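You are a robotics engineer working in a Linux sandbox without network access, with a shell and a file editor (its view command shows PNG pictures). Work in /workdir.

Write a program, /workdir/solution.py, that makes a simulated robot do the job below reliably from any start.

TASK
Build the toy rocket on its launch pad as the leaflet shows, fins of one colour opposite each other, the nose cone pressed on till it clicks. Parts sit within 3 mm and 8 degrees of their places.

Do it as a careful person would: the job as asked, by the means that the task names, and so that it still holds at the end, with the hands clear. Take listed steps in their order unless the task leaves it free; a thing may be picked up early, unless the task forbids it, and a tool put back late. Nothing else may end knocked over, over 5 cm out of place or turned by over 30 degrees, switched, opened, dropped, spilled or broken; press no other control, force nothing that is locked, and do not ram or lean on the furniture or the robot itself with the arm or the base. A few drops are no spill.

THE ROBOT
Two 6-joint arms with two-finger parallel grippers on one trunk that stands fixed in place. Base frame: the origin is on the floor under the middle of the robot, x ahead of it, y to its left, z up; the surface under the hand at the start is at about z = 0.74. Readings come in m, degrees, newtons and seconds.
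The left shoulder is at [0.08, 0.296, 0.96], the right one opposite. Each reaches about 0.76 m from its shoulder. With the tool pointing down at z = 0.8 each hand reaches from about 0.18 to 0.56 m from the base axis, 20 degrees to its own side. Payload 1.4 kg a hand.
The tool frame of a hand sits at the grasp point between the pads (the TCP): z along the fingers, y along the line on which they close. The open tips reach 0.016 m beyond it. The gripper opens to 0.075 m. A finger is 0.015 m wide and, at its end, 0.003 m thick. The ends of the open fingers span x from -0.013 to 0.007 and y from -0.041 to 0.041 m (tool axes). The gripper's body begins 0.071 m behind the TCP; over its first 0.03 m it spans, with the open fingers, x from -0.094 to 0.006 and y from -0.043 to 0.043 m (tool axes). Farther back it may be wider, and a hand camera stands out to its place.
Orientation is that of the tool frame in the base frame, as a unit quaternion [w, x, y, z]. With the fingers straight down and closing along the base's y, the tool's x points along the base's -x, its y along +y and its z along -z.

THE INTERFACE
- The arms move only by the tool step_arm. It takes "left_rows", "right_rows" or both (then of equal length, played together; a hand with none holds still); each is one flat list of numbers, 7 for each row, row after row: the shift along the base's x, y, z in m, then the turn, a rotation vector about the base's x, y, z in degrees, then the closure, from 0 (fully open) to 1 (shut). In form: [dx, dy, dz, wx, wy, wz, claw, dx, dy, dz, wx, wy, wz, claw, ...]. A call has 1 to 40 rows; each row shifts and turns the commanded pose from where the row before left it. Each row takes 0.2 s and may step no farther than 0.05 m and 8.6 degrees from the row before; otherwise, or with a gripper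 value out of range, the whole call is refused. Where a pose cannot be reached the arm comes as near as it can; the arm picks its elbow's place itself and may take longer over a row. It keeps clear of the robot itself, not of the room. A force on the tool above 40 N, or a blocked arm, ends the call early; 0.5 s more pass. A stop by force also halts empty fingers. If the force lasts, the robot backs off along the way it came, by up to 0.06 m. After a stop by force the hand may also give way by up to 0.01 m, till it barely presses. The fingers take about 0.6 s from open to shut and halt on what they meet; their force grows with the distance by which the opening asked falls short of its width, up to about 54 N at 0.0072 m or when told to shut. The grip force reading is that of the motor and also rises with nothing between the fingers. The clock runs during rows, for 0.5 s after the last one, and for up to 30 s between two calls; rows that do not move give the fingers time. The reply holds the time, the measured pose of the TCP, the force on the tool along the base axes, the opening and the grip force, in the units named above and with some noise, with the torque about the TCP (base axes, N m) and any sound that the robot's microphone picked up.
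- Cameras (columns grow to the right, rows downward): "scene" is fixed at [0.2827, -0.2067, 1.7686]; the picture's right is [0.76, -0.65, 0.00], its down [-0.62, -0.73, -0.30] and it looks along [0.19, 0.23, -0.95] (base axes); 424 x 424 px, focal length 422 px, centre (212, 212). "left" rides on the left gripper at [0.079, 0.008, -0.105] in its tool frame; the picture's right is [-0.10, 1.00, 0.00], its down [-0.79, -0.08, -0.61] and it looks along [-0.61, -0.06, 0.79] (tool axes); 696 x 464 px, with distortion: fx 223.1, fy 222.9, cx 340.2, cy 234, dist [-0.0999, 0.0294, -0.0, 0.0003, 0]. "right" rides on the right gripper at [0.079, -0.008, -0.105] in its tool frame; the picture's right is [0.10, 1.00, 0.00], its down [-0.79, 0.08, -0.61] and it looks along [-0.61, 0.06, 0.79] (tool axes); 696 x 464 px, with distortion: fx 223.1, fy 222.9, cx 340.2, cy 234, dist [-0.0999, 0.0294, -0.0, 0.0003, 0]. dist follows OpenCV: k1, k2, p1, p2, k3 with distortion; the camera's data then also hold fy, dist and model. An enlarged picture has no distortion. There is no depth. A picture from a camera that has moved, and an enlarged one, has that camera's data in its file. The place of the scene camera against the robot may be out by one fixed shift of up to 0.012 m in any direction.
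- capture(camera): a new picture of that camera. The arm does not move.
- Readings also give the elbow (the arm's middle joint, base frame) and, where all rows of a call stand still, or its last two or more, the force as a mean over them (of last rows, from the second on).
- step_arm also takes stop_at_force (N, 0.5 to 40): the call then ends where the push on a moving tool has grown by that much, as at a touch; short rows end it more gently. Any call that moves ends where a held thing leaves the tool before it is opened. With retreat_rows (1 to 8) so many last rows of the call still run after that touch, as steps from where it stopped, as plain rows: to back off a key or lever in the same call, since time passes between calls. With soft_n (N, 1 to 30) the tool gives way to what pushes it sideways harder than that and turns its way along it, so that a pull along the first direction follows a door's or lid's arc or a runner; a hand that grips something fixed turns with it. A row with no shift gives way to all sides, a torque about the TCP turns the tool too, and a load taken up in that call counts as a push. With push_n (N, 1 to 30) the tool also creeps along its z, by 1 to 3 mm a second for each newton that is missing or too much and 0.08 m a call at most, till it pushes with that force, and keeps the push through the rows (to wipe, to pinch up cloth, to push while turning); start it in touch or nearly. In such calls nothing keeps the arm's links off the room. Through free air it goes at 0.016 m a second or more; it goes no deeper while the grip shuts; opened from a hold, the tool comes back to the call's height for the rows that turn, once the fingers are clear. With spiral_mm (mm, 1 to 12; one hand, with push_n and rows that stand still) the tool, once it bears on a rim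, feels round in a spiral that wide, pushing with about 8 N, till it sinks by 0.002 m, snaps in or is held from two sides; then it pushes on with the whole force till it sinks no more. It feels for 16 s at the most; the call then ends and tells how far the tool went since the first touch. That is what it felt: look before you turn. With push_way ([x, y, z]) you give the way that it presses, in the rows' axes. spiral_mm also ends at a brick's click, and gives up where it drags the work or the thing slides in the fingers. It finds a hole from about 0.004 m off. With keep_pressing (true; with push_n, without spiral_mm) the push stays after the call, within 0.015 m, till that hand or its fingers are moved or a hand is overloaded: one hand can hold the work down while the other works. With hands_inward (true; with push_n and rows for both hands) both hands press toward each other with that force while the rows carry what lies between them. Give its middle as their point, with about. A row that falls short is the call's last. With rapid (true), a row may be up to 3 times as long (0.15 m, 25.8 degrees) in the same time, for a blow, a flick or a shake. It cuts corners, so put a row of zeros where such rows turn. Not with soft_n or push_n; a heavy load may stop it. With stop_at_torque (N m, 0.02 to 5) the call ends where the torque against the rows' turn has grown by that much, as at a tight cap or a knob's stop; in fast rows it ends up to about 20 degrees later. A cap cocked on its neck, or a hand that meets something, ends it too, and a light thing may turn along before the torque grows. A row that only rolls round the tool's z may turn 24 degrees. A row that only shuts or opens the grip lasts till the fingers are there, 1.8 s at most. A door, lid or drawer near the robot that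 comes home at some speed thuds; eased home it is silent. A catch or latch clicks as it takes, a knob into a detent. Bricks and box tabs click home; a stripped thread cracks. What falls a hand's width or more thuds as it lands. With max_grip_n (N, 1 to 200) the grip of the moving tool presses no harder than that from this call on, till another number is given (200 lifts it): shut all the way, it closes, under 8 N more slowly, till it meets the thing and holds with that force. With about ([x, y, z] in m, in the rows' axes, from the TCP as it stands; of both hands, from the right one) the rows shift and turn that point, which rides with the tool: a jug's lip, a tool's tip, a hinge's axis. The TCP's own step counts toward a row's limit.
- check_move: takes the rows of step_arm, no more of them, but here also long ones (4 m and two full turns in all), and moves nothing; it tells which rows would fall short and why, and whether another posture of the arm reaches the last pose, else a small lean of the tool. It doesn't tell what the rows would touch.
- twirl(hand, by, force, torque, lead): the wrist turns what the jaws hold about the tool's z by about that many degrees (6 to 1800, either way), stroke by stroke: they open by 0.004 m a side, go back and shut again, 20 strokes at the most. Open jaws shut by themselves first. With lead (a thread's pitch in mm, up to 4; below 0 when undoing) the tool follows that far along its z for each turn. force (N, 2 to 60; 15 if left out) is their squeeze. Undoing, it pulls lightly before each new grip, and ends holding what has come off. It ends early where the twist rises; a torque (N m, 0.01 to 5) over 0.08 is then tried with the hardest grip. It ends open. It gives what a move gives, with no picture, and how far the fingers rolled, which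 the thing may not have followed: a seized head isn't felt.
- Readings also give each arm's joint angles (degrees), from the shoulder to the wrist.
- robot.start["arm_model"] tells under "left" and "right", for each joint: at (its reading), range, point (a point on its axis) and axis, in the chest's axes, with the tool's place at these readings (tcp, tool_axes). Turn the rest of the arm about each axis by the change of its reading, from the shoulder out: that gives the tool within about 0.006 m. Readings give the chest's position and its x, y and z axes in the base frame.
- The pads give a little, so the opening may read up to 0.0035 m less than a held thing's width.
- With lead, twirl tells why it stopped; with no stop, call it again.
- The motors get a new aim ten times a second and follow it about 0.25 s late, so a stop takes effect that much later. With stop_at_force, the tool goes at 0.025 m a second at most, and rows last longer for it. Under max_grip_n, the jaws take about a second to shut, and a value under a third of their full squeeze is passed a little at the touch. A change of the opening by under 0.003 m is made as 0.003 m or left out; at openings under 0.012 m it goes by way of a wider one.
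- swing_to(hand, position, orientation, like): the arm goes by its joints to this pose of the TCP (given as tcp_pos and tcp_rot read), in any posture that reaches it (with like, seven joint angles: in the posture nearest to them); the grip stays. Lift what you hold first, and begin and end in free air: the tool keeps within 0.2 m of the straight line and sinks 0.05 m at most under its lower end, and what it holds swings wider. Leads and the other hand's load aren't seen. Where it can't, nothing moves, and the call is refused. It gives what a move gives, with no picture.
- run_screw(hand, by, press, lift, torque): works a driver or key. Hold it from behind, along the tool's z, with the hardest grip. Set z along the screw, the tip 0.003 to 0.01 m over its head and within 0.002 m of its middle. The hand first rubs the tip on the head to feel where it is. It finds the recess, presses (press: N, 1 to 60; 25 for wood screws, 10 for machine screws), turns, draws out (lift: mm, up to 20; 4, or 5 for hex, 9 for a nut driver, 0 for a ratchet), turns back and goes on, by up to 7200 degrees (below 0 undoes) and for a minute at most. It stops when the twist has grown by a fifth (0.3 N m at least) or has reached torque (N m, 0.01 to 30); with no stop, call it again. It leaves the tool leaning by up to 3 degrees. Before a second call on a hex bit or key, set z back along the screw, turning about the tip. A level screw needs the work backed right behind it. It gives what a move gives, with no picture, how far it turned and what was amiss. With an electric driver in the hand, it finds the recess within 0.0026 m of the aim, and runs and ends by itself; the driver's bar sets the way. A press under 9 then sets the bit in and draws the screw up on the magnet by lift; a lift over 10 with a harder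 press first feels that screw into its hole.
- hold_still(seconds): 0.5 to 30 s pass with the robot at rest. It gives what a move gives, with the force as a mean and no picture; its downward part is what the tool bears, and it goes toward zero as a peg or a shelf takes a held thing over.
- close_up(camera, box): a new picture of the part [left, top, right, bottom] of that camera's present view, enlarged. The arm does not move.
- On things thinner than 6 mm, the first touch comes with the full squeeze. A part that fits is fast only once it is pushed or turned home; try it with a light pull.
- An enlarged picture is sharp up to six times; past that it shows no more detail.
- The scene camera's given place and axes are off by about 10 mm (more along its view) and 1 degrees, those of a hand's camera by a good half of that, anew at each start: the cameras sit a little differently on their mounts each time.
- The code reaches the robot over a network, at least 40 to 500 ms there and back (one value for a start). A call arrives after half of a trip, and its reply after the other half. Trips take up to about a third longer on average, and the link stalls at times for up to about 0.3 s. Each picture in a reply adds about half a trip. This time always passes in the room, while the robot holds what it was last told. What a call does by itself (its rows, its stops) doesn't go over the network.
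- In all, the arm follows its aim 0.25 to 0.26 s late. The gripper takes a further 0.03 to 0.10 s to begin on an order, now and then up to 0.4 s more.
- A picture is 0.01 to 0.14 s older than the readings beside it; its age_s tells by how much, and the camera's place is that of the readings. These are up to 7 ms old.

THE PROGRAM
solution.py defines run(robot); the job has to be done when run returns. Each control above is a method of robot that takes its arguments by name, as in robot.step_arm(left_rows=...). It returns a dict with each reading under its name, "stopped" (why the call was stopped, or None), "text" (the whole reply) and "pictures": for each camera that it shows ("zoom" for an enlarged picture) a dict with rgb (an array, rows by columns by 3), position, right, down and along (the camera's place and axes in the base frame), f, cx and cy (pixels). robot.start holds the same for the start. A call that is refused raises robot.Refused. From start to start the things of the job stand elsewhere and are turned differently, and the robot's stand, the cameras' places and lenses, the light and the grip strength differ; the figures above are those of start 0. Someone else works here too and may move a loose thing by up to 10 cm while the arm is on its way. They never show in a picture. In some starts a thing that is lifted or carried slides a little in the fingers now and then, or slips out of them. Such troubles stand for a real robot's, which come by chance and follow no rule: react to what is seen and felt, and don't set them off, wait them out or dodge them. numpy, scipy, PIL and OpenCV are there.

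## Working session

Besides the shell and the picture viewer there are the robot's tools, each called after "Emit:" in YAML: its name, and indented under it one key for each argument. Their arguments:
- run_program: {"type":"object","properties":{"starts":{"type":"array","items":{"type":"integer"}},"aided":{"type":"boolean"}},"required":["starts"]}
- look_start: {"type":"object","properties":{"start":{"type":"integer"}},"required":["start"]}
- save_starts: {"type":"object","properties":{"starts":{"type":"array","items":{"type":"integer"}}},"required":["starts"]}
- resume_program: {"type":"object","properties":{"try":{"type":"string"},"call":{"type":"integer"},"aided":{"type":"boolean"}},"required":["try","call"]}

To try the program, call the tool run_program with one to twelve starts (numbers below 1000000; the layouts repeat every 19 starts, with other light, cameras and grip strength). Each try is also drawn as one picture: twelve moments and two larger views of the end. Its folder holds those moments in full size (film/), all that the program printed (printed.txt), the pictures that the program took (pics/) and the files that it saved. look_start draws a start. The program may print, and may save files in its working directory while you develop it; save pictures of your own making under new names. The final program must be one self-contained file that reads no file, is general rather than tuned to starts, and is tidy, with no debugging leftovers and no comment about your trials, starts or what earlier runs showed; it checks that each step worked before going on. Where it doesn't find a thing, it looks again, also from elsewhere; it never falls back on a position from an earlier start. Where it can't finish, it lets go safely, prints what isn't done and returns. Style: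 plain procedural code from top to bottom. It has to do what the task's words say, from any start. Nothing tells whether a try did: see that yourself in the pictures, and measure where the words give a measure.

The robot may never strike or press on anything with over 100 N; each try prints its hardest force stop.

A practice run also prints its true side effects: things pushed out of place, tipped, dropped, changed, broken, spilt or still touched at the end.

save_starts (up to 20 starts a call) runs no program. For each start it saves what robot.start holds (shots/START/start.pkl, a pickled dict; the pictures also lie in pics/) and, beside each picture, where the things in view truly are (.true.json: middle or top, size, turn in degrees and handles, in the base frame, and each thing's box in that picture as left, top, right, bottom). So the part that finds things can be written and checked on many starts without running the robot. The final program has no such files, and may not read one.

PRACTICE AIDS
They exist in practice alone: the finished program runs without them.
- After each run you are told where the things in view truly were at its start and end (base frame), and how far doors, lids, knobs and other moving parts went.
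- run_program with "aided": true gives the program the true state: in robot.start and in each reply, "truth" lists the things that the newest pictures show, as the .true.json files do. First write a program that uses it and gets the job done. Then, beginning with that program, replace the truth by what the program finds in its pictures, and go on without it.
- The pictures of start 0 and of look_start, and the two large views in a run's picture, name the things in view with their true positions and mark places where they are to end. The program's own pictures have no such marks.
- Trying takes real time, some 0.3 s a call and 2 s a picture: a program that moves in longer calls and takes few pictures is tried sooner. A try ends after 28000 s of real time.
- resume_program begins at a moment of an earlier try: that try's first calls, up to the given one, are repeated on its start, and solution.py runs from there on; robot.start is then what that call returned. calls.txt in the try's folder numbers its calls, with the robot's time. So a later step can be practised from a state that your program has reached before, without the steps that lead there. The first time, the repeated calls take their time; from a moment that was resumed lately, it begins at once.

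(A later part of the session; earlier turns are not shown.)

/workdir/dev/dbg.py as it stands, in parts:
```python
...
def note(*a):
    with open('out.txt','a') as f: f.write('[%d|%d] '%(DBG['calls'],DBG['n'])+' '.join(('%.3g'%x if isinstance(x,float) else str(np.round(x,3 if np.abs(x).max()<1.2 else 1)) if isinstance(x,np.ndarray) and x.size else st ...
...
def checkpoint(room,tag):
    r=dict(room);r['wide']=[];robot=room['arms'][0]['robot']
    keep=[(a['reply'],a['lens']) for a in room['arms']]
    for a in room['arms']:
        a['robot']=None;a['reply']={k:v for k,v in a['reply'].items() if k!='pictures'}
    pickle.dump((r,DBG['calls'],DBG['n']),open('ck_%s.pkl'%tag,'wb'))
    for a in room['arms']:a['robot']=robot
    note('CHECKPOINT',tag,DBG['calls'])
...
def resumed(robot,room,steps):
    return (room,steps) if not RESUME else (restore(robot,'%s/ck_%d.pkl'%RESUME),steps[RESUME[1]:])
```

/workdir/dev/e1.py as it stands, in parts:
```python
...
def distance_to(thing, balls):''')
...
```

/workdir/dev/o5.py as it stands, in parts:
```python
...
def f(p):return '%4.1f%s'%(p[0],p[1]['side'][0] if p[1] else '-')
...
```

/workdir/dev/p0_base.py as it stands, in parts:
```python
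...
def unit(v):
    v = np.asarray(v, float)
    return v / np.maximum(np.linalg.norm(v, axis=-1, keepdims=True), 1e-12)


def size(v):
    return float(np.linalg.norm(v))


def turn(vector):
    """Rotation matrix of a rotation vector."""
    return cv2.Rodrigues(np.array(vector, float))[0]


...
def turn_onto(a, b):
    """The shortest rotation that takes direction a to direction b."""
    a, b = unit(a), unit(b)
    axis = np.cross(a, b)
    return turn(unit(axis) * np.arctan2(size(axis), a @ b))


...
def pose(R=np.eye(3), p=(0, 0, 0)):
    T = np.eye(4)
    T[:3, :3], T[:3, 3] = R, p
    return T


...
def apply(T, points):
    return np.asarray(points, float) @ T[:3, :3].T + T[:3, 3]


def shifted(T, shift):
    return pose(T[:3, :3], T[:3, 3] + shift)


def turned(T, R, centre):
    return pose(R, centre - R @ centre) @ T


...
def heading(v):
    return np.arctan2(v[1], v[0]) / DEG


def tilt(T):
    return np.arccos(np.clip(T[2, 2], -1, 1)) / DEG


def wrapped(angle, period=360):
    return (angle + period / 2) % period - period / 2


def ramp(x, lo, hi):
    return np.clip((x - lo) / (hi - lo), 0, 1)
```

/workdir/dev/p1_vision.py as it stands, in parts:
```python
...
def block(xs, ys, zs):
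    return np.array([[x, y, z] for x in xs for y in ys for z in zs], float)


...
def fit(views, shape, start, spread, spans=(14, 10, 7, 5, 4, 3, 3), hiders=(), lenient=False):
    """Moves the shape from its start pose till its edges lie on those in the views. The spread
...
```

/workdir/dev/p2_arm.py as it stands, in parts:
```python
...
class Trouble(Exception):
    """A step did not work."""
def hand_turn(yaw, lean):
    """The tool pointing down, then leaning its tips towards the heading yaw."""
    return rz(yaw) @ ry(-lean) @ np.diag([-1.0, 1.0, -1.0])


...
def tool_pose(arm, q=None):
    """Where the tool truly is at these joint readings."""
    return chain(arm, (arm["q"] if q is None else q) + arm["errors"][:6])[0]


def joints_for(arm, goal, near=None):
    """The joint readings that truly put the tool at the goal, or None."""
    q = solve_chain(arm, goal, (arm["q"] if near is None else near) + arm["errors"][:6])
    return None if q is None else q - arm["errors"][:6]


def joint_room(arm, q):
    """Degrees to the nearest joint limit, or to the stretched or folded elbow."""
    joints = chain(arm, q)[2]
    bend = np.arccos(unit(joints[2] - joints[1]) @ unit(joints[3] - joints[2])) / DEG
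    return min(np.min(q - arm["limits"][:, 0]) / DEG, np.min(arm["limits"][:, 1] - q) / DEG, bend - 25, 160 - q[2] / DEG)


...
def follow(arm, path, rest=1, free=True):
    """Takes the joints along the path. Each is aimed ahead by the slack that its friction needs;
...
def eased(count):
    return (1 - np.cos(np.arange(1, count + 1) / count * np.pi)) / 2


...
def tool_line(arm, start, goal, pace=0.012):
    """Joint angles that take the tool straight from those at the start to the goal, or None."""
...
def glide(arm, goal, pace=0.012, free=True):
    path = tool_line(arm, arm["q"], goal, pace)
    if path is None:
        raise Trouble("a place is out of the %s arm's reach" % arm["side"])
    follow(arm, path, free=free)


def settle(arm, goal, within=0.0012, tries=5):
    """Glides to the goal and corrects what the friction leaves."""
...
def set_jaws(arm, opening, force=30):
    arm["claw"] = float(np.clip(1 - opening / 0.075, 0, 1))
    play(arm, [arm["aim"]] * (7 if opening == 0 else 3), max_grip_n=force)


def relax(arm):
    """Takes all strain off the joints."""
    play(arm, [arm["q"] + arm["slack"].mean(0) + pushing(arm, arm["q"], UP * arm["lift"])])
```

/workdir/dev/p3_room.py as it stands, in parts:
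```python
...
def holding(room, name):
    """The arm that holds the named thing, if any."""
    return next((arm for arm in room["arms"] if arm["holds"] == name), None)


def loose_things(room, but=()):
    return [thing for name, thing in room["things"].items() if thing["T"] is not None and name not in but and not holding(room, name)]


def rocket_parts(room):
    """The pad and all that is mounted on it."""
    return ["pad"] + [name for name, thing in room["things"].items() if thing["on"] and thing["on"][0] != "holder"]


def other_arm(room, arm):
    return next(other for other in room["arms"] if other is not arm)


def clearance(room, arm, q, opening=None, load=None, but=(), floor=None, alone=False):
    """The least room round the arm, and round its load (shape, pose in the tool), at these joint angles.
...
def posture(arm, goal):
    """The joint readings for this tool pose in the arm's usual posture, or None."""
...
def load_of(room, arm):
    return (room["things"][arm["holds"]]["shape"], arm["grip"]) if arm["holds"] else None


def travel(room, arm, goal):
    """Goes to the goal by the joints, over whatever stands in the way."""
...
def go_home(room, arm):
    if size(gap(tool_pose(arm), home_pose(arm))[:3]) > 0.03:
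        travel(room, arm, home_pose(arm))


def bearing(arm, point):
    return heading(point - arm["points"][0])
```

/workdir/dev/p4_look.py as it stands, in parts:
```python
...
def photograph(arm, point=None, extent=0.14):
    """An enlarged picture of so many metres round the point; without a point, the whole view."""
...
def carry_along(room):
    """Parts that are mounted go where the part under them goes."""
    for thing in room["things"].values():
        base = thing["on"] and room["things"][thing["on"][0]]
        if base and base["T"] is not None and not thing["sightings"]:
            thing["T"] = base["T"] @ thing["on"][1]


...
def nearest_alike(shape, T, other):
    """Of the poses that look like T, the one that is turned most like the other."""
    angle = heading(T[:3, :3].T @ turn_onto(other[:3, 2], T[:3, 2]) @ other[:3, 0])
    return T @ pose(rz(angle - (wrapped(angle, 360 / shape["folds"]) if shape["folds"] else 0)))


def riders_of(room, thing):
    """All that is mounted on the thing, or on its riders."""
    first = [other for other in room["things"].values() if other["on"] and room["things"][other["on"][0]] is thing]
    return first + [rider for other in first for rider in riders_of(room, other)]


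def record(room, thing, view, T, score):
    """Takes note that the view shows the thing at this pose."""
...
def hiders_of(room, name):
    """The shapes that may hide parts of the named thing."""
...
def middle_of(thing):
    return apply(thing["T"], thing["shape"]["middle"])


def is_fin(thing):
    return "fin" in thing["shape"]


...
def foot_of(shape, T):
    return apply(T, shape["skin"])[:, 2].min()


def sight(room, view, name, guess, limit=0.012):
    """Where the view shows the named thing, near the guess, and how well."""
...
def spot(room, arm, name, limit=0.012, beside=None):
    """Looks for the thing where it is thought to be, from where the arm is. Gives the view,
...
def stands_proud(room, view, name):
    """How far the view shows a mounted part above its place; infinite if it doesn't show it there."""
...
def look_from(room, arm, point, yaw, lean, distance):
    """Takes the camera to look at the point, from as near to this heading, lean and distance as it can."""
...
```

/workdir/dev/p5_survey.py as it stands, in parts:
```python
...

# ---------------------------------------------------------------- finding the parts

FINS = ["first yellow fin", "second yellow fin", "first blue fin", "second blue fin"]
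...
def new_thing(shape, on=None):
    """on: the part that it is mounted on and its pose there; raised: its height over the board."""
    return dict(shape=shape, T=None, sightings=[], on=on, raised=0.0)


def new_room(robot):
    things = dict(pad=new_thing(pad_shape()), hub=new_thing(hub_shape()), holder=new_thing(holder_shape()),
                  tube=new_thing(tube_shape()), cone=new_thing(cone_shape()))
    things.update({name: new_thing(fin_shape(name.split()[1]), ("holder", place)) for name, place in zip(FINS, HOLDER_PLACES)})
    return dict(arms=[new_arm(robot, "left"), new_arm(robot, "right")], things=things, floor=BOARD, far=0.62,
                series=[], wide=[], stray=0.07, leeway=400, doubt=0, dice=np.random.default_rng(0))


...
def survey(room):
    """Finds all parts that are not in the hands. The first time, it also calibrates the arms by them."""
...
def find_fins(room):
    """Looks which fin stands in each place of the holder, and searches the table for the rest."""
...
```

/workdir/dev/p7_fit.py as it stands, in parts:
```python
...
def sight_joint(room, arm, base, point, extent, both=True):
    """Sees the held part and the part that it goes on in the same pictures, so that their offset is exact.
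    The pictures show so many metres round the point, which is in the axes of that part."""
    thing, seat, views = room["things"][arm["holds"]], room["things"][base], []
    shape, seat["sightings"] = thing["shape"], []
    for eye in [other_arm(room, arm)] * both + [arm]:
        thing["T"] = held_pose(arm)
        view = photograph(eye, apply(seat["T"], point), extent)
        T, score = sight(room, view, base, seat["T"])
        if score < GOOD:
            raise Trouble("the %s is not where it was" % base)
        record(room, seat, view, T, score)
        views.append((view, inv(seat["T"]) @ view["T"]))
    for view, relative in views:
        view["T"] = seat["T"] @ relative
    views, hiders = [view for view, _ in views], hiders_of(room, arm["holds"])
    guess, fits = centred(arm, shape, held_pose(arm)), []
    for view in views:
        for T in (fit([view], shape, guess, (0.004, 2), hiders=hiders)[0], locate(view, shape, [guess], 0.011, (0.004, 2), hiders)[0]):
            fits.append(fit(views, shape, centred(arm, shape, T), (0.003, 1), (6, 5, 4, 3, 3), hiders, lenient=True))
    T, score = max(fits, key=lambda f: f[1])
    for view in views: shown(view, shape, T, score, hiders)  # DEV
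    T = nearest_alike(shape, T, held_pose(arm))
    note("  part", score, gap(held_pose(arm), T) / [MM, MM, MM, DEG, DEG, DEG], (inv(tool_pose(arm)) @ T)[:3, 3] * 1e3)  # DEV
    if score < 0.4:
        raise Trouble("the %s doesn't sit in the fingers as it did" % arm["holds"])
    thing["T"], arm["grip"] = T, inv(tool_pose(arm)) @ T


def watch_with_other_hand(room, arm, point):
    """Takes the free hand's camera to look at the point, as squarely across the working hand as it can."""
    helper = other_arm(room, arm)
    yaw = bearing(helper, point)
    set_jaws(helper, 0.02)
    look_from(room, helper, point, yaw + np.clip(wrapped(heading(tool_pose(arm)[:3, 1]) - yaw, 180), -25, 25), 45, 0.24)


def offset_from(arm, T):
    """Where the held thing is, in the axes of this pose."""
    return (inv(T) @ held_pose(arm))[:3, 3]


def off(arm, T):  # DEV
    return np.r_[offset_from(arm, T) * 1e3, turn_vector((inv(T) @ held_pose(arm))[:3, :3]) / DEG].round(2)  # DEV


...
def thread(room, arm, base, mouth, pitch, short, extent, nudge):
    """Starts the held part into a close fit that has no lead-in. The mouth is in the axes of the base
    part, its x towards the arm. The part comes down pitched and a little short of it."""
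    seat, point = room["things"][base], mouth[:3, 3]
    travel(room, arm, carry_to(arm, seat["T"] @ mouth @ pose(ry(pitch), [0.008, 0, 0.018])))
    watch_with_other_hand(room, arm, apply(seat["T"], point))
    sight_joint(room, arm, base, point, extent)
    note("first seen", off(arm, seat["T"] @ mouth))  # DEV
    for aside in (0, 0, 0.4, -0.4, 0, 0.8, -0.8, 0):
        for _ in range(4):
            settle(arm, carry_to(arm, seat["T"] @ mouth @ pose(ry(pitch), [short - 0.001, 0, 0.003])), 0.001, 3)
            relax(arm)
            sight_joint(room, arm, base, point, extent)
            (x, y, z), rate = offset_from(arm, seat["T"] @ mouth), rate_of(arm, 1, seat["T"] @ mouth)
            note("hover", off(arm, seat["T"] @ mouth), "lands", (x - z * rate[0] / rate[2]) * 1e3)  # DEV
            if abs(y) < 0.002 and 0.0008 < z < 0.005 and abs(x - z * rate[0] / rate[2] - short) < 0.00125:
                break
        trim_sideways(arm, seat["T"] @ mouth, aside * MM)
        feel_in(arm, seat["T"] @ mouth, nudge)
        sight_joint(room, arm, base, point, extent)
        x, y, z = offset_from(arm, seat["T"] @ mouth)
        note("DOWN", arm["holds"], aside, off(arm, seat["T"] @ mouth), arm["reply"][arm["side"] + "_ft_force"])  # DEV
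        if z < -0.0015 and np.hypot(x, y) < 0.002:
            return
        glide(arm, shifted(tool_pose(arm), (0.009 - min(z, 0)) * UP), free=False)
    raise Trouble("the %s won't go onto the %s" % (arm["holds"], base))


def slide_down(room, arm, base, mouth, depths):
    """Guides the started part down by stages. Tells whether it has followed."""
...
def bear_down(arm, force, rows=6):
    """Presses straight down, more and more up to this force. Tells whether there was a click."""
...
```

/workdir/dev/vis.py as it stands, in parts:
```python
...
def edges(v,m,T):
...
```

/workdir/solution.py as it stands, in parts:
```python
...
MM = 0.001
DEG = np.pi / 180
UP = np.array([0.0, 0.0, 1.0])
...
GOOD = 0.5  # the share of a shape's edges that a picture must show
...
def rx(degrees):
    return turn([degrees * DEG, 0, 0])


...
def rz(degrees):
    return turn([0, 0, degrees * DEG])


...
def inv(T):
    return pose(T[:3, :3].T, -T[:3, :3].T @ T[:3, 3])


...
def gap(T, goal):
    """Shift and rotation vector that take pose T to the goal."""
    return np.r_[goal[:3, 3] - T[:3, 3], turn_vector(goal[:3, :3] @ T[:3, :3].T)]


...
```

```bash
cd /workdir/dev && cat > p6_grip.py <<'E'
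from p5_survey import *


# ---------------------------------------------------------------- choosing a grip
# A grip is the tool's pose in the axes of the thing. Grips are offered as (cost, arm, grip), and the places
# where a thing may end by a function of the arm and the grip that gives (cost, pose of the thing).

def backed(T, distance):
    """The tool's pose drawn back from T, half way between straight up and along its fingers."""
    way = UP - T[:3, 2]
    return shifted(T, distance * unit(way - T[:3, 1] * (way @ T[:3, 1])))


def upright(point, yaw=0):
    return pose(rz(yaw), point)


def width_between(shape, grip):
    """How wide the shape is where the pads meet it."""
    probes = block((-4, 0, 4), np.arange(-40, 40, 0.4), (-4, 2, 8, 14)) * MM
    points = apply(grip, probes)
    inside = np.any([(points @ planes[:, :3].T + planes[:, 3]).max(1) < 0.0002 for planes in shape["solids"]], axis=0)
    return np.ptp(probes[inside, 1]) if inside.any() else 0.0


def opening_for(width):
    return min(0.075, 0.017 + 1.35 * width)


def strain(room, arm, goal, opening, but, floor=None):
    """How unfit a pose is: infinite if out of reach, and growing as the room round the arm gets tight."""
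    q = posture(arm, goal)
    if q is None:
        return np.inf
    free = clearance(room, arm, q, opening, None, but, floor, alone=True)
    return 3 * ramp(joint_room(arm, q), 15, 3) ** 2 + max(0, 0.02 - free) / 0.005 + 20 * (free < 0.004)


def floor_for(room, thing, T):
    """How low the fingers may go to grip the thing at this pose. For a flat fin they touch the board."""
    return min(room["floor"], foot_of(thing["shape"], T)) - 0.012 * (is_fin(thing) and tilt(T) > 45)


def best_target(room, arm, name, grip, targets, bound=np.inf):
    """The target that suits this grip best, with its cost."""
    thing, best = room["things"][name], (bound, None)
    opening = opening_for(width_between(thing["shape"], grip))
    for cost, target in sorted(targets(arm, grip), key=lambda t: t[0]):
        for goal in (target @ grip, shifted(target @ grip, 0.025 * UP), backed(target @ grip, 0.04)):
            if cost < best[0]:
                cost += strain(room, arm, goal, opening, [name, *rocket_parts(room)], floor_for(room, thing, target)) / 2
        best = min(best, (cost, target), key=lambda b: b[0])
    return best


def plan_grip(room, name, grips, targets=None):
    """The best of the grips for both taking the thing and bringing it to one of its targets.
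    After a failure, chance has a say, so that another way is tried."""
    thing, best = room["things"][name], (np.inf, None, None)
    grips = [(cost + room["doubt"] * room["dice"].random(), arm, grip) for cost, arm, grip in grips]
    for cost, arm, grip in sorted(grips, key=lambda g: g[0]):
        for back in (0, 0.025, 0.06):
            if cost < best[0]:
                cost += strain(room, arm, backed(thing["T"] @ grip, back), opening_for(width_between(thing["shape"], grip)),
                               [name], floor_for(room, thing, thing["T"])) / (1 + (back > 0))
        if targets and cost < best[0]:
            extra, target = best_target(room, arm, name, grip, targets, best[0] - cost)
            cost += np.inf if target is None else extra
        best = min(best, (cost, arm, grip), key=lambda b: b[0])
    note("plan", name, best[0], *([best[1]["side"], (thing["T"] @ best[2])[:3, 2], best[2][:3, 3] * 1e3] if best[1] else []))  # DEV
    return best


def top_grips(room, name, height, leans, cost=0):
    """Grips across a round, standing thing from above."""
    T = room["things"][name]["T"]
    level = turn_onto(T[:3, 2], UP * np.sign(T[2, 2])) @ T[:3, :3]
    return [(cost + abs(aside) / 30 + abs(lean - leans[0]) / 20, arm,
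             pose(level.T @ hand_turn(bearing(arm, T[:3, 3]) + aside, lean), [0, 0, height]))
            for arm in room["arms"] for aside in (0, -20, 20, -40, 40, -65, 65, -90, 90) for lean in leans]


def side_grips(room, name, height):
    """Grips across a round thing that lies on its side."""
    T = room["things"][name]["T"]
    return [(abs(lean) / 60 + abs(roll) / 8, arm,
             inv(T) @ pose(hand_turn(heading(T[:3, 2]) + flip, lean) @ rx(roll), apply(T, height * UP)) @ pose(p=[0, 0, -0.004 - abs(roll) / 3000]))
            for arm in room["arms"] for flip in (0, 180) for lean in (-30, -22, -12, 0, 12, 25, 35, 45) for roll in (0, -18, 18)]


def rail_grips(room):
    """Grips across the rails of the standing hub."""
    T = room["things"]["hub"]["T"]
    return [(abs(wrapped(heading(T[:3, 0]) + yaw - bearing(arm, T[:3, 3]))) / 50 + abs(lean - 25) / 20, arm,
             pose(hand_turn(yaw, lean), [0, 0, 0.04])) for arm in room["arms"] for yaw in (0, 90, 180, 270) for lean in (25, 15, 35, 5, -5)]


def face_grips(room):
    """The right hand's grips on a fin's faces, which leave its root free."""
    return [(abs(lean - 35) / 10, room["arms"][1], pose(hand_turn(180, lean), [0.028 - lean * 1e-4, 0, 0.032]))
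            for lean in (35, 25, 45, 17)]


def edge_grips(room, name):
    """Grips on the root and the tip of a fin that lies flat."""
    T = room["things"][name]["T"]
    return [(abs(lean) / 10, arm, inv(T) @ pose(hand_turn(heading(T[:3, 2]) + flip, lean), apply(T, [0.022, 0, 0.008]) + 0.011 * UP))
            for arm in room["arms"] for flip in (0, 180) for lean in (0, 10, -10)]


def grips_for(room, name):
    """The ways to take the named part as it stands or lies."""
    thing = room["things"][name]
    slant = tilt(thing["T"])
    if is_fin(thing):
        return face_grips(room) if slant < 45 else edge_grips(room, name)
    if slant > 140:
        return top_grips(room, name, 0.02, (45, 55, -30))
    if slant > 45:
        return side_grips(room, name, dict(pad=0.05, hub=0.036, tube=0.068, cone=0.027)[name])
    if name == "hub":
        return rail_grips(room) + top_grips(room, name, 0.067, (20, 10, 0, 30), 2)
    return top_grips(room, name, *dict(pad=(0.062, (30, 20, 40, 50)), tube=(0.078, (28, 20, 36, 10)), cone=(0.03, (25, 15, 35, 45)))[name])


def spun_targets(T, step=15, centre=None, lean=100):
    """Targets for a thing that may end at this pose, or turned by so many steps about the vertical.
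    The best are those where the hand faces away from its shoulder and doesn't lean far."""
    centre = T[:3, 3] if centre is None else centre
    options = [turned(T, rz(yaw), centre) for yaw in range(0, 360, step)]
    return lambda arm, grip: [(abs(wrapped(heading((option @ grip)[:3, 1]) - 90 - bearing(arm, centre))) / 40
                               + max(0, 115 - tilt(option @ grip)) / 10, option) for option in options if tilt(option @ grip) > 180 - lean]


def free_place(room, name, radius, near):
    """A place on the board for the named thing, near the given one and clear of the others."""
    best, others = (np.inf,), loose_things(room, [name])
    for x in np.arange(0.28, 0.5, 0.01):
        for y in np.arange(-0.2, 0.3, 0.01):
            cost = size((np.array([x, y]) - near) * [1 + (x < 0.365) + (x > 0.445), 1])
            if cost < best[0]:
                ball = np.array([[x, y, room["floor"] + z, radius] for z in (0.002, 0.02, 0.04)])
                gaps = np.array([distance_to(thing, ball) for thing in others])
                inside = cv2.pointPolygonTest(room["board"], (x, y), True) - radius
                cost += 1.5 * np.sum((0.04 - gaps).clip(0)) + 10 * np.sum((0.015 - gaps).clip(0)) + 5 * max(0, 0.003 - inside)
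                best = min(best, (cost, x, y))
    note("free place", name, np.array(best))  # DEV
    return np.array([best[1], best[2], room["floor"]])


def handy_targets(room, name):
    """Targets on a free part of the board from where the thing is easily taken: standing if that can
    be done, or else lying with its head away from the arm."""
    thing = room["things"][name]
    shape = thing["shape"]
    site = free_place(room, name, max(0.04, 0.056 * (name == "pad")), (0.37, -0.15 if thing["T"][1, 3] < -0.1 and not is_fin(thing) else 0.2))

    def targets(arm, grip):
        spin = (heading(grip[:3, 1]) + 90) * shape["round"]
        poses = [pose(slant @ rz(flip - spin)) for slant, _ in shape["rests"] if slant[2, 2] > -0.5
                 for flip in ((0, 180) if slant[2, 2] < 0.9 and not is_fin(thing) else (0,))]
        poses = [shifted(T, site - [*apply(T, shape["middle"])[:2], foot_of(shape, T)]) for T in poses]
        return [(cost + (tilt(T) > 45) * ((name != "cone") * 10 + abs(wrapped(heading(option[:3, 2]) - bearing(arm, site))) / 15), option)
                for T in poses for cost, option in spun_targets(T, centre=site, lean=80)(arm, grip)]
    return targets


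# ---------------------------------------------------------------- taking and putting down

def back_off(arm, distance):
    """Draws the hand back, and towards the shoulder if it must."""
    here = tool_pose(arm)
    for drift in (0, 0.3, 0.7):
        goal = shifted(backed(here, distance), drift * distance * unit(arm["points"][1] - here[:3, 3]))
        if tool_line(arm, arm["q"], goal):
            return glide(arm, goal, free=False)


def close_on(room, arm, name, grip, force=30):
    """Brings the open fingers round the thing and shuts them."""
    thing, helper = room["things"][name], other_arm(room, arm)
    width = width_between(thing["shape"], grip)
    if not helper["holds"]:
        go_home(room, helper)
    set_jaws(arm, opening_for(width))
    travel(room, arm, backed(thing["T"] @ grip, 0.06))
    for back in (0.022, 0):
        before = thing["T"]
        if thing["on"] and is_fin(thing):
            proud = stands_proud(room, spot(room, arm, thing["on"][0], beside=name), name)
            if proud == np.inf:
                raise Trouble("the %s is not where it was" % name)
            thing["T"] = thing["T"] @ pose(p=proud * UP * (proud > 0.002))
        else:
            spot(room, arm, name)
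        thing["T"] = nearest_alike(thing["shape"], thing["T"], before)
        settle(arm, backed(thing["T"] @ grip, back), 0.002 if back else 0.0012)
    note("at grip", name, gap(tool_pose(arm), thing["T"] @ grip)[:3] * 1e3)  # DEV
    relax(arm)
    set_jaws(arm, 0, force)
    note("width", arm["width"] * 1e3, "of", width * 1e3, arm["reply"][arm["side"] + "_finger_force"])  # DEV
    if abs(arm["width"] - width + 0.001) > min(0.1 * width + 0.0015, 0.0045):
        set_jaws(arm, opening_for(width))
        back_off(arm, 0.05)
        raise Trouble("the fingers have missed the %s" % name)
    arm["holds"], arm["grip"], thing["sightings"] = name, inv(tool_pose(arm)) @ thing["T"], []


def held_pose(arm):
    return tool_pose(arm) @ arm["grip"]


def carry_to(arm, T):
    return T @ inv(arm["grip"])


def centred(arm, shape, T):
    """The pose nearest to T at which the thing is midway between the fingers and square to them."""
    across, middle = tool_pose(arm)[:3, 1], apply(T, shape["middle"])
    axis = T[:3, np.abs(across @ T[:3, :3]).argmax() if "fin" in shape else 2]
    along = across * (axis @ across)
    T = turned(T, turn_onto(axis, along if "fin" in shape else axis - along), middle)
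    return shifted(T, across * ((tool_pose(arm)[:3, 3] - middle) @ across))


def see_held(room, arm):
    """Looks how the held thing sits in the fingers. It may have slid or swung between them."""
    thing, tool, fits = room["things"][arm["holds"]], tool_pose(arm), []
    thing["T"] = centred(arm, thing["shape"], held_pose(arm))
    view = photograph(arm, middle_of(thing), 2.2 * (thing["shape"]["reach"] + 0.01))
    for angle in (0, 12, -12, 25, -25, 45, -45):
        guess = turned(thing["T"], turn(tool[:3, 1] * angle * DEG), tool[:3, 3])
        fits.append(sight(room, view, arm["holds"], guess, 0.011 if angle == 0 else 0.018))
        if fits[-1][1] > 0.65:
            break
    T, score = max(fits, key=lambda f: f[1])
    if score < 0.45:
        raise Trouble("the %s can't be seen in the fingers" % arm["holds"])
    thing["T"], arm["grip"] = T, inv(tool) @ T


def take(room, name, plan):
    """Picks the thing up as planned. Gives the arm."""
    _, arm, grip = plan
    if arm is None:
        raise Trouble("no hand can take the %s" % name)
    close_on(room, arm, name, grip, 200 if name == "pad" else 30)
    room["things"][name].update(on=None, raised=0.0)
    arm["lift"] = 3.5 * (name == "pad")
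    raised = shifted(tool_pose(arm), 0.035 * UP)
    glide(arm, raised if tool_line(arm, arm["q"], raised) else backed(tool_pose(arm), 0.035), 0.007, free=False)
    see_held(room, arm)
    return arm


def target_for(room, arm, targets):
    """The best target for the held thing, or None if the arm reaches none."""
    cost, target = best_target(room, arm, arm["holds"], inv(arm["grip"]), targets)
    note("target", arm["holds"], cost)  # DEV
    return target


def let_go(room, arm, retreat=0.05):
    thing = room["things"][arm["holds"]]
    arm["lift"] = 0.0
    relax(arm)
    thing["T"], arm["holds"] = held_pose(arm), None
    if thing["on"] and not is_fin(thing):
        base, place = thing["on"]
        thing["on"] = base, upright(place[:3, 3], heading((inv(room["things"][base]["T"]) @ thing["T"])[:3, 0]))
    carry_along(room)
    set_jaws(arm, opening_for(arm["width"]))
    back_off(arm, retreat)


def put_down(room, arm, targets):
    """Sets the held thing on the board at the best of the targets."""
    name, target = arm["holds"], target_for(room, arm, targets)
    if target is None:
        raise Trouble("the %s can't be set down" % name)
    travel(room, arm, carry_to(arm, shifted(target, 0.025 * UP)))
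    see_held(room, arm)
    settle(arm, carry_to(arm, shifted(target, 0.008 * UP)), 0.003)
    glide(arm, carry_to(arm, shifted(target, -0.004 * UP)), 0.005, free=False)
    note("put down", gap(held_pose(arm), target) / [MM, MM, MM, DEG, DEG, DEG])  # DEV
    let_go(room, arm)
    spot(room, arm, name)


def fetch(room, name, targets):
    """Takes the part so that it can be brought to one of the targets. Where no grip serves well for
    that, the part is first set down in a handier way. Gives the arm and the target."""
    for detours in range(4):
        arm = holding(room, name)
        if not arm:
            grips = grips_for(room, name)
            plan = direct = plan_grip(room, name, grips, targets)
            if direct[0] > 4 + 8 * detours:
                detour = plan_grip(room, name, grips, handy_targets(room, name))
                plan = detour if detour[0] + 2 < direct[0] else direct
            arm = take(room, name, plan)
            if plan is not direct:
                put_down(room, arm, handy_targets(room, name))
                continue
        target = target_for(room, arm, targets)
        if target is not None:
            return arm, target
        put_down(room, arm, handy_targets(room, name))
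    raise Trouble("the %s can't be brought to its place" % name)


def hand_over(room, name):
    """The left hand holds a fin by its edges. It offers the fin to the right hand, which takes it by its faces."""
    left, right = room["arms"]
    best = (np.inf,)
    for yaw, lean, roll in block((-100, -70, -40), (25, 45, 65), range(-120, 121, 20)):
        offer = pose(hand_turn(yaw, lean) @ rz(roll), [0.36, 0.02, 0.95])
        burden = strain(room, left, offer, 0.07, []) + strain(room, left, offer @ pose(p=-0.04 * UP), 0.07, [])
        for cost, _, grip in face_grips(room)[:3]:
            goal = offer @ left["grip"] @ grip
            if burden + cost < best[0]:
                cost += burden + strain(room, right, goal, 0.022, []) + strain(room, right, backed(goal, 0.06), 0.022, [])
                best = min(best, (cost, offer, grip), key=lambda b: b[0])
    note("hand over", best[0])  # DEV
    if best[0] > 20:
        return put_down(room, left, handy_targets(room, name))
    go_home(room, right)
    travel(room, left, best[1])
    see_held(room, left)
    close_on(room, right, name, best[2])
    left["holds"] = None
    set_jaws(left, 0.06)
    glide(left, tool_pose(left) @ pose(p=-0.04 * UP), free=False)
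    go_home(room, left)
    see_held(room, right)


def fetch_fin(room, name):
    """Gets the fin into the right hand, held by its faces."""
    (left, right), fin = room["arms"], room["things"][name]
    for _ in range(6):
        if left["holds"]:
            hand_over(room, name)
        elif right["holds"] and right["width"] > 0.02:
            put_down(room, right, handy_targets(room, name))
        elif right["holds"]:
            return
        else:
            grips = [(cost + 5 * (arm is right), arm, grip) for cost, arm, grip in grips_for(room, name)]
            take(room, name, plan_grip(room, name, grips))
    raise Trouble("the %s can't be taken by its faces" % name)
E
cat > p8_job.py <<'E'
from p7_fit import *


# ---------------------------------------------------------------- the leaflet's steps

PAD_TOP, POST_TOP = 0.0142, 0.085  # over the pad's foot
FLANGE_TOP, RAIL_TOP, TUBE_SEAT, SPIGOT_TOP = 0.0035, 0.0497, 0.0505, 0.0655  # over the hub's foot
CONE_SEAT, TUBE_TOP = 0.0825, 0.094  # over the tube's foot
SLOT_RADIUS = 0.01645


def place_pad(room):
    """Sets the pad down where both hands can work on it."""
    pad, site = room["things"]["pad"], free_place(room, "pad", 0.056, (0.39, 0.04))
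    if holding(room, "pad") or tilt(pad["T"]) > 3 or size(pad["T"][:2, 3] - site[:2]) > 0.025:
        targets = spun_targets(upright(site))
        put_down(room, holding(room, "pad") or take(room, "pad", plan_grip(room, "pad", grips_for(room, "pad"), targets)), targets)
    if tilt(pad["T"]) > 4:
        raise Trouble("the pad doesn't stand level")


def destine(room, arm, base, place):
    """Takes note where on the base part the held part is to go."""
    room["things"][arm["holds"]].update(seat=(base, place), worker=arm)


def fasten(room, name):
    """Takes note that the part is in its seat."""
    thing = room["things"][name]
    base, place = thing["seat"]
    thing.update(on=(base, place), raised=room["things"][base]["raised"] + place[2, 3], sightings=[])
    carry_along(room)


def inspect(room, name):
    """How far a mounted part stands above its place. If neither hand's camera finds it there, it is not mounted."""
    thing = room["things"][name]
    worker = thing["worker"]
    for arm in (other_arm(room, worker), worker):
        if arm is worker or size(tool_pose(arm)[:3, 3] - middle_of(thing)) > 0.22:
            go_home(room, other_arm(room, arm))
            look_from(room, arm, middle_of(thing), bearing(arm, middle_of(thing)) + 35 * (arm is worker and is_fin(thing)), 45, 0.24)
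        proud = stands_proud(room, spot(room, arm, thing["on"][0], beside=name), name)
        if proud < np.inf:
            return proud
    thing.update(on=None, raised=0.0)
    raise Trouble("the %s is not in its place" % name)


def press_home(room, name, forces):
    """Checks that the mounted part is all the way down, and presses it there if it is not."""
    for _ in range(3):
        if inspect(room, name) < 0.0016:
            return
        _, arm, grip = plan_grip(room, name, grips_for(room, name))
        if arm is None:
            break
        close_on(room, arm, name, grip, 200)
        for force in forces:
            bear_down(arm, force)
        let_go(room, arm)
        room["things"][name]["worker"] = arm
    raise Trouble("the %s won't go all the way down" % name)


def slot_way(room):
    """The heading at which a slot faces the right arm."""
    return bearing(room["arms"][1], room["things"]["pad"]["T"][:3, 3]) + 180


def mount_hub(room):
    hub, pad = room["things"]["hub"], room["things"]["pad"]
    if not hub["on"]:
        arm, target = fetch(room, "hub", spun_targets(upright(apply(pad["T"], POST_TOP * UP), slot_way(room)), 90, lean=40))
        destine(room, arm, "pad", upright(PAD_TOP * UP))
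        travel(room, arm, carry_to(arm, shifted(target, 0.022 * UP)))
        mouth = upright(POST_TOP * UP, heading((inv(pad["T"]) @ target)[:3, 0]))
        for height in (0.005, 0.004):
            sight_joint(room, arm, "pad", 0.07 * UP, 0.19, both=False)
            settle(arm, carry_to(arm, pad["T"] @ shifted(mouth, height * UP)), 0.001)
        slide_down(room, arm, "pad", mouth, (0.012, 0.03, 0.05, POST_TOP - PAD_TOP + 0.002))
        if offset_from(arm, pad["T"] @ mouth)[2] > -0.02:
            raise Trouble("the hub won't go onto the post")
        fasten(room, "hub")
        let_go(room, arm)
    arm = hub["worker"]
    look_from(room, arm, middle_of(hub), bearing(arm, middle_of(hub)), 30, 0.22)
    view = spot(room, arm, "pad", beside="hub")
    T, score = sight(room, view, "hub", hub["T"])
    note("hub on pad", (inv(pad["T"]) @ T)[:3, 3] * 1e3)  # DEV
    if score < GOOD or size((inv(pad["T"]) @ T)[:3, 3] - PAD_TOP * UP) > 0.005:
        hub.update(on=None, raised=0.0)
        raise Trouble("the hub is not down on the pad")
    record(room, hub, view, T, score)


def see_slots(room, arm):
    """Looks how the hub is turned. Its quarters look alike but for the fins in them."""
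    hub = room["things"]["hub"]
    view, fins = spot(room, arm, "hub", 0.02), [rider for rider in riders_of(room, hub) if is_fin(rider)]
    shape = dict(hub["shape"], cargo=[(fin["shape"], fin["on"][1]) for fin in fins])
    scores = [fit([view], shape, hub["T"] @ pose(rz(90 * quarter)), (0.001, 1), (5, 4, 3), hiders_of(room, "hub")[:2])[1]
              + 0.03 * (quarter == 0) for quarter in range(4)]
    note("quarters", np.array(scores))  # DEV
    for fin in fins:
        fin["on"] = "hub", pose(rz(90 * np.argmax(scores))) @ fin["on"][1]
    carry_along(room)


def slot_angle(room, slot):
    """How far the hub has to turn for this slot to face the right arm."""
    return wrapped(slot_way(room) - heading(room["things"]["hub"]["T"][:3, 0]) - 90 * slot)


def slot_for(room, name):
    """The slot opposite the other fin of this colour, or else the free one that is nearest to hand."""
    things = room["things"]
    taken = {round(heading(fin["on"][1][:3, 0]) / 90) % 4: fin["shape"]["paint"] for fin in riders_of(room, things["hub"])}
    return min((slot for slot in range(4) if slot not in taken),
               key=lambda slot: (taken.get((slot + 2) % 4) != things[name]["shape"]["paint"], abs(slot_angle(room, slot))))


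def plan_turn(room, angle, arms):
    """The best way (cost, arm, grip, sweep) to turn the hub by its spigot through this angle, or half of it."""
    hub, best = room["things"]["hub"], (np.inf, None, None, 0)
    centre, level = hub["T"][:3, 3], turn_onto(hub["T"][:3, 2], UP) @ hub["T"][:3, :3]
    for arm in arms:
        for sweep in (angle, angle - 360 * np.sign(angle), angle / 2):
            for aside, lean in block((0, -20, 20), (13, 3), [0])[:, :2]:
                grip = pose(level.T @ hand_turn(bearing(arm, centre) + aside - sweep / 2, lean), [0, 0, SPIGOT_TOP + 0.004])
                cost = abs(sweep) / 90 + abs(aside) / 40 + (arm is room["arms"][0]) + (lean < 10) + 5 * (abs(sweep) < abs(angle))
                for share, back in ((0, 0), (0, 0.06), (0.5, 0), (1, 0), (1, 0.03)):
                    if cost < best[0]:
                        cost += strain(room, arm, turned(backed(hub["T"] @ grip, back), rz(share * sweep), centre), 0.056, rocket_parts(room))
                best = min(best, (cost, arm, grip, sweep), key=lambda b: b[0])
    note("turn hub", best[0], best[1] and best[1]["side"], best[3])  # DEV
    return best


def present_slot(room, name):
    """Turns the hub on the post till the slot for this fin faces the right arm."""
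    hub = room["things"]["hub"]
    for _ in range(4):
        angle = slot_angle(room, slot_for(room, name))
        if abs(angle) < 12:
            return
        _, arm, grip, sweep = plan_turn(room, angle, [arm for arm in room["arms"] if not arm["holds"]])
        if arm is None:
            break
        go_home(room, other_arm(room, arm))
        close_on(room, arm, "hub", grip, 20)
        start, centre, path = shifted(tool_pose(arm), 0.001 * UP), apply(hub["T"], SPIGOT_TOP * UP), [arm["q"]]
        for share in eased(int(abs(sweep) / 5) + 3):
            q = joints_for(arm, turned(start, rz(share * sweep), centre), path[-1])
            path.append(path[-1] if q is None or joint_room(arm, q) < 2 else q)
        follow(arm, path[1:], free=False)
        let_go(room, arm, 0.03)
        see_slots(room, arm)
    raise Trouble("the hub won't turn")


def mount_fin(room, name):
    arm = room["arms"][1]
    if name not in rocket_parts(room):
        present_slot(room, name)
        fetch_fin(room, name)
        place = upright(FLANGE_TOP * UP, 90 * slot_for(room, name)) @ pose(p=[SLOT_RADIUS, 0, 0])
        mouth = shifted(place, (RAIL_TOP - FLANGE_TOP) * UP)
        destine(room, arm, "hub", place)
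        thread(room, arm, "hub", mouth, -4, 0.001, 0.115, 3)
        slide_down(room, arm, "hub", mouth, (0.015, 0.027, 0.038, RAIL_TOP - FLANGE_TOP + 0.002))
        fasten(room, name)
        let_go(room, arm, 0.04)
    press_home(room, name, (5, 9))


def mount_tube(room):
    hub = room["things"]["hub"]
    if not room["things"]["tube"]["on"]:
        arm, target = fetch(room, "tube", spun_targets(upright(apply(hub["T"], SPIGOT_TOP * UP)), 10, lean=40))
        spin = pose(rz(heading(inv(arm["grip"])[:3, 1]) + 90))
        arm["grip"] = arm["grip"] @ spin
        mouth = upright(SPIGOT_TOP * UP, heading((inv(hub["T"]) @ target @ spin)[:3, 0]))
        destine(room, arm, "hub", upright(TUBE_SEAT * UP))
        thread(room, arm, "hub", mouth, 7, 0.0025, 0.16, 4)
        slide_down(room, arm, "hub", mouth, (0.007, SPIGOT_TOP - TUBE_SEAT + 0.004))
        fasten(room, "tube")
        let_go(room, arm, 0.04)
    press_home(room, "tube", (8, 16, 24))


def mount_cone(room):
    tube = room["things"]["tube"]
    arm, target = fetch(room, "cone", spun_targets(upright(apply(tube["T"], (TUBE_TOP - 0.005) * UP))))
    mouth = upright(TUBE_TOP * UP, heading((inv(tube["T"]) @ target)[:3, 0]))
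    destine(room, arm, "tube", upright(CONE_SEAT * UP))
    travel(room, arm, carry_to(arm, tube["T"] @ shifted(mouth, 0.02 * UP)))
    watch_with_other_hand(room, arm, apply(tube["T"], mouth[:3, 3]))
    sight_joint(room, arm, "tube", mouth[:3, 3], 0.17)
    note("first seen", off(arm, tube["T"] @ mouth))  # DEV
    for _ in range(5):
        for _ in range(4):
            settle(arm, carry_to(arm, tube["T"] @ shifted(mouth, 0.004 * UP)), 0.0008, 3)
            sight_joint(room, arm, "tube", mouth[:3, 3], 0.17)
            note("hover", off(arm, tube["T"] @ mouth))  # DEV
            if size(offset_from(arm, tube["T"] @ mouth)[:2]) < 0.002:
                break
        slide_down(room, arm, "tube", mouth, (0.006, 0.014))
        relax(arm)
        sight_joint(room, arm, "tube", mouth[:3, 3], 0.17)
        note("DOWN cone", off(arm, tube["T"] @ mouth))  # DEV
        if offset_from(arm, tube["T"] @ mouth)[2] < -0.005:
            fasten(room, "cone")
            return let_go(room, arm)
        glide(arm, shifted(tool_pose(arm), 0.012 * UP), free=False)
    raise Trouble("the cone won't go into the tube")


def press_cone(room):
    """Puts the cone in the tube and presses it from above, harder and harder till it clicks."""
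    if not room["things"]["cone"]["on"]:
        mount_cone(room)
    elif inspect(room, "cone") < 0.0008:
        return
    for _ in range(3):
        _, arm, grip = plan_grip(room, "cone", grips_for(room, "cone"))
        if arm is None:
            break
        close_on(room, arm, "cone", grip, 200)
        clicked = any(bear_down(arm, force) for force in (8, 14, 20, 26, 31, 35))
        let_go(room, arm)
        room["things"]["cone"]["worker"] = arm
        if inspect(room, "cone") < (0.0018 if clicked else 0.0008):
            return
    raise Trouble("the cone won't click")


# ---------------------------------------------------------------- the job

def free_hands(room):
    """After a trouble: lets go of mounted parts, lifts the others clear, and finds out whether they are still held.
    A part that was lost right over its seat may have dropped into it."""
    for arm in room["arms"]:
        name = arm["holds"]
        thing = room["things"].get(name)
        relax(arm)
        if name in rocket_parts(room)[1:]:
            let_go(room, arm)
        elif name and arm["width"] < 0.5 * width_between(thing["shape"], inv(arm["grip"])) + 0.0002:
            base, place = thing.get("seat", ("pad", pose(p=[1, 0, 0])))
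            over_seat = size(gap(held_pose(arm), room["things"][base]["T"] @ place)[:2]) < 0.012
            thing["T"], arm["holds"], arm["lift"] = None, None, 0.0
            if over_seat:
                fasten(room, name)
        near = clearance(room, arm, arm["q"], load=load_of(room, arm)) < 0.02
        if near and tool_line(arm, arm["q"], shifted(tool_pose(arm), 0.05 * UP)):
            glide(arm, shifted(tool_pose(arm), 0.05 * UP), 0.007, free=False)
        elif near:
            back_off(arm, 0.05)
        if arm["holds"]:
            see_held(room, arm)
        else:
            set_jaws(arm, 0.075 if not near else max(arm["width"], 0.022))


def look_again(room):
    free_hands(room)
    survey(room)
    hub, arm = room["things"]["hub"], room["arms"][1]
    if hub["on"]:
        find_fins(room)
        go_home(room, room["arms"][0])
        look_from(room, arm, middle_of(hub), bearing(arm, middle_of(hub)), 25, 0.26)
        see_slots(room, arm)


def attempt(room, step, *arguments):
    """Tries the step a few times, and looks at everything anew in between. Tells whether it is done."""
    for count in range(7):
        room["doubt"] = max(0, count - 1)
        try:
            if count:
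                look_again(room)
            step(room, *arguments)
            return True
        except (Trouble, room["arms"][0]["robot"].Refused) as trouble:
            print("Trouble:", trouble)
            note("TROUBLE", trouble)  # DEV
    return False


def clear_hands(room):
    """Sets down whatever is still held and takes the hands away."""
    for arm in room["arms"]:
        if arm["holds"] in rocket_parts(room)[1:]:
            let_go(room, arm)
        elif arm["holds"]:
            put_down(room, arm, handy_targets(room, arm["holds"]))
    for arm in sorted(room["arms"], key=lambda arm: -tool_pose(arm)[2, 3]):
        go_home(room, arm)


def run(robot):
    room = new_room(robot)
    steps = [("finding the parts", survey), ("setting the pad down", place_pad), ("the hub", mount_hub), ("finding the fins", find_fins),
             *(("the " + name, mount_fin, name) for name in FINS), ("the body tube", mount_tube), ("the nose cone", press_cone)]
    room, steps = resumed(robot, room, steps)  # DEV
    while steps and attempt(room, *steps[0][1:]):
        steps.pop(0)
        checkpoint(room, str(10 - len(steps)))  # DEV
    attempt(room, clear_hands)
    print("Not done: " + ", ".join(step[0] for step in steps) if steps else "The rocket is built.")
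E
cat o5.py
```

```text
import sys,pickle,json,glob,time
sys.path.insert(0,'/workdir');import solution as S
from solution import *
LOG=[]
S.note=lambda *a:None
class R:pass
def room_for(s):
    r=R();r.start=pickle.load(open('/workdir/shots/%d/start.pkl'%s,'rb'));room=new_room(r);room['floor']=0.749
    L={}
    for f in glob.glob('/workdir/shots/%d/pics/*.true.json'%s):
        x=json.load(open(f))
        for t in x if isinstance(x,list) else x['things']:L[t['name']]=t
    for n,tn in NAMES.items():
        t=L[tn];sh=room['things'][n]['shape'];yaw=t['yaw']+(90 if n=='holder' else 0)
        T=pose(rz(yaw+90*(t['tilt']>45))@ry(t['tilt'] if t['tilt']>45 else 0));room['things'][n]['T']=shifted(T,t['centre']-apply(T,sh['middle']))
    b=L['green project board'];room['board']=(apply(pose(rz(b['yaw']),b['centre']),block((-.33,.33),(-.15,.15),(0,)))[[0,1,3,2],:2]).astype(np.float32)
    room['far']=0.02+max(room['board'][:,0].max(),*(apply(t["T"], t["shape"]["skin"])[:, 0].max() for t in loose_things(room)))
    for n,y in zip(FINS,(54,-18,18,-54)):room['things'][n]['on']=('holder',pose(rz(180),[0,y*MM,4*MM])@pose(p=[-24*MM,0,0]))
    carry_along(room)
    for a in room['arms']:a['q']=posture(a,home_pose(a))
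    return room
def f(p):return '%4.1f%s'%(p[0],p[1]['side'][0] if p[1] else '-')
if __name__=='__main__':
  for s in map(int,sys.argv[1:] or range(19)):
    room=room_for(s);th=room['things'];out=[];right=room['arms'][1]
    site=free_place(room,'pad',0.056,(0.39,0.04));out.append('%2d site %s'%(s,site[:2].round(2)))
    out.append('pad'+f(plan_grip(room,'pad',top_grips(room,'pad',0.062,(30,20,40,50)),0.05,spun_targets(upright(site)))))
    th['pad']['T']=upright(site)
    out.append('hub'+f(plan_grip(room,'hub',hub_grips(room),0.07,spun_targets(upright(site+POST_TOP*UP,slot_way(room)),90))))
    fasten(room,'hub','pad',PAD_TOP,slot_way(room))
    out.append('turn'+f(plan_turn(room,179))+f(plan_turn(room,90)))
    mouth=th['hub']['T']@upright(RAIL_TOP*UP)@pose(p=[0.01645,0,0]);o='fins'
    for k,n in enumerate(FINS):
        p=plan_grip(room,n,fin_grips(room),0.022);o+=f(p);fasten(room,n,'hub',FLANGE_TOP,90*k,0.01645)
        if p[1] and k==0:w=max(strain(room,right,mouth@pose(ry(a),[x,0,z])@p[2],0.022,rocket_parts(room)) for a,x,z in((-4,.008,.018),(0,0,-.046)))
    out.append(o+' ins %.1f'%w)
    if tilt(th['tube']['T'])>45:
        st=free_place(room,'tube',0.04,(0.37,0.22));out.append('STAND'+f(plan_grip(room,'tube',side_grips(room,'tube',0.068),0.075,resting_targets(room,'tube',st,[ry(0)]))));th['tube']['T']=upright(st)
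    out.append('tube'+f(plan_grip(room,'tube',tube_grips(room),0.07,spun_targets(upright(apply(th['hub']['T'],SPIGOT_TOP*UP)),5))))
    fasten(room,'tube','hub',TUBE_SEAT);c=middle_of(th['cone']);o='cone %s'%c[:2].round(2);T0=th['cone']['T']
    for yaw in range(0,360,45):
        T=pose(rz(yaw)@ry(103));th['cone']['T']=shifted(T,c-apply(T,th['cone']['shape']['middle']));g=side_grips(room,'cone',0.027)
        p=plan_grip(room,'cone',g,0.075,spun_targets(upright(apply(th['tube']['T'],(TUBE_TOP-0.005)*UP))));o+=f(p)
        if p[0]>8:o+='(%s)'%f(plan_grip(room,'cone',g,0.075,resting_targets(room,'cone',free_place(room,'cone',0.04,(0.35,0.22)),[ry(103)],pointing_away))).strip()
    out.append(o);fasten(room,'cone','tube',CONE_SEAT)
    out.append('press'+f(plan_grip(room,'cone',top_grips(room,'cone',0.03,(25,15,35,45)),0.07)))
    print(' '.join(out),flush=True)
```

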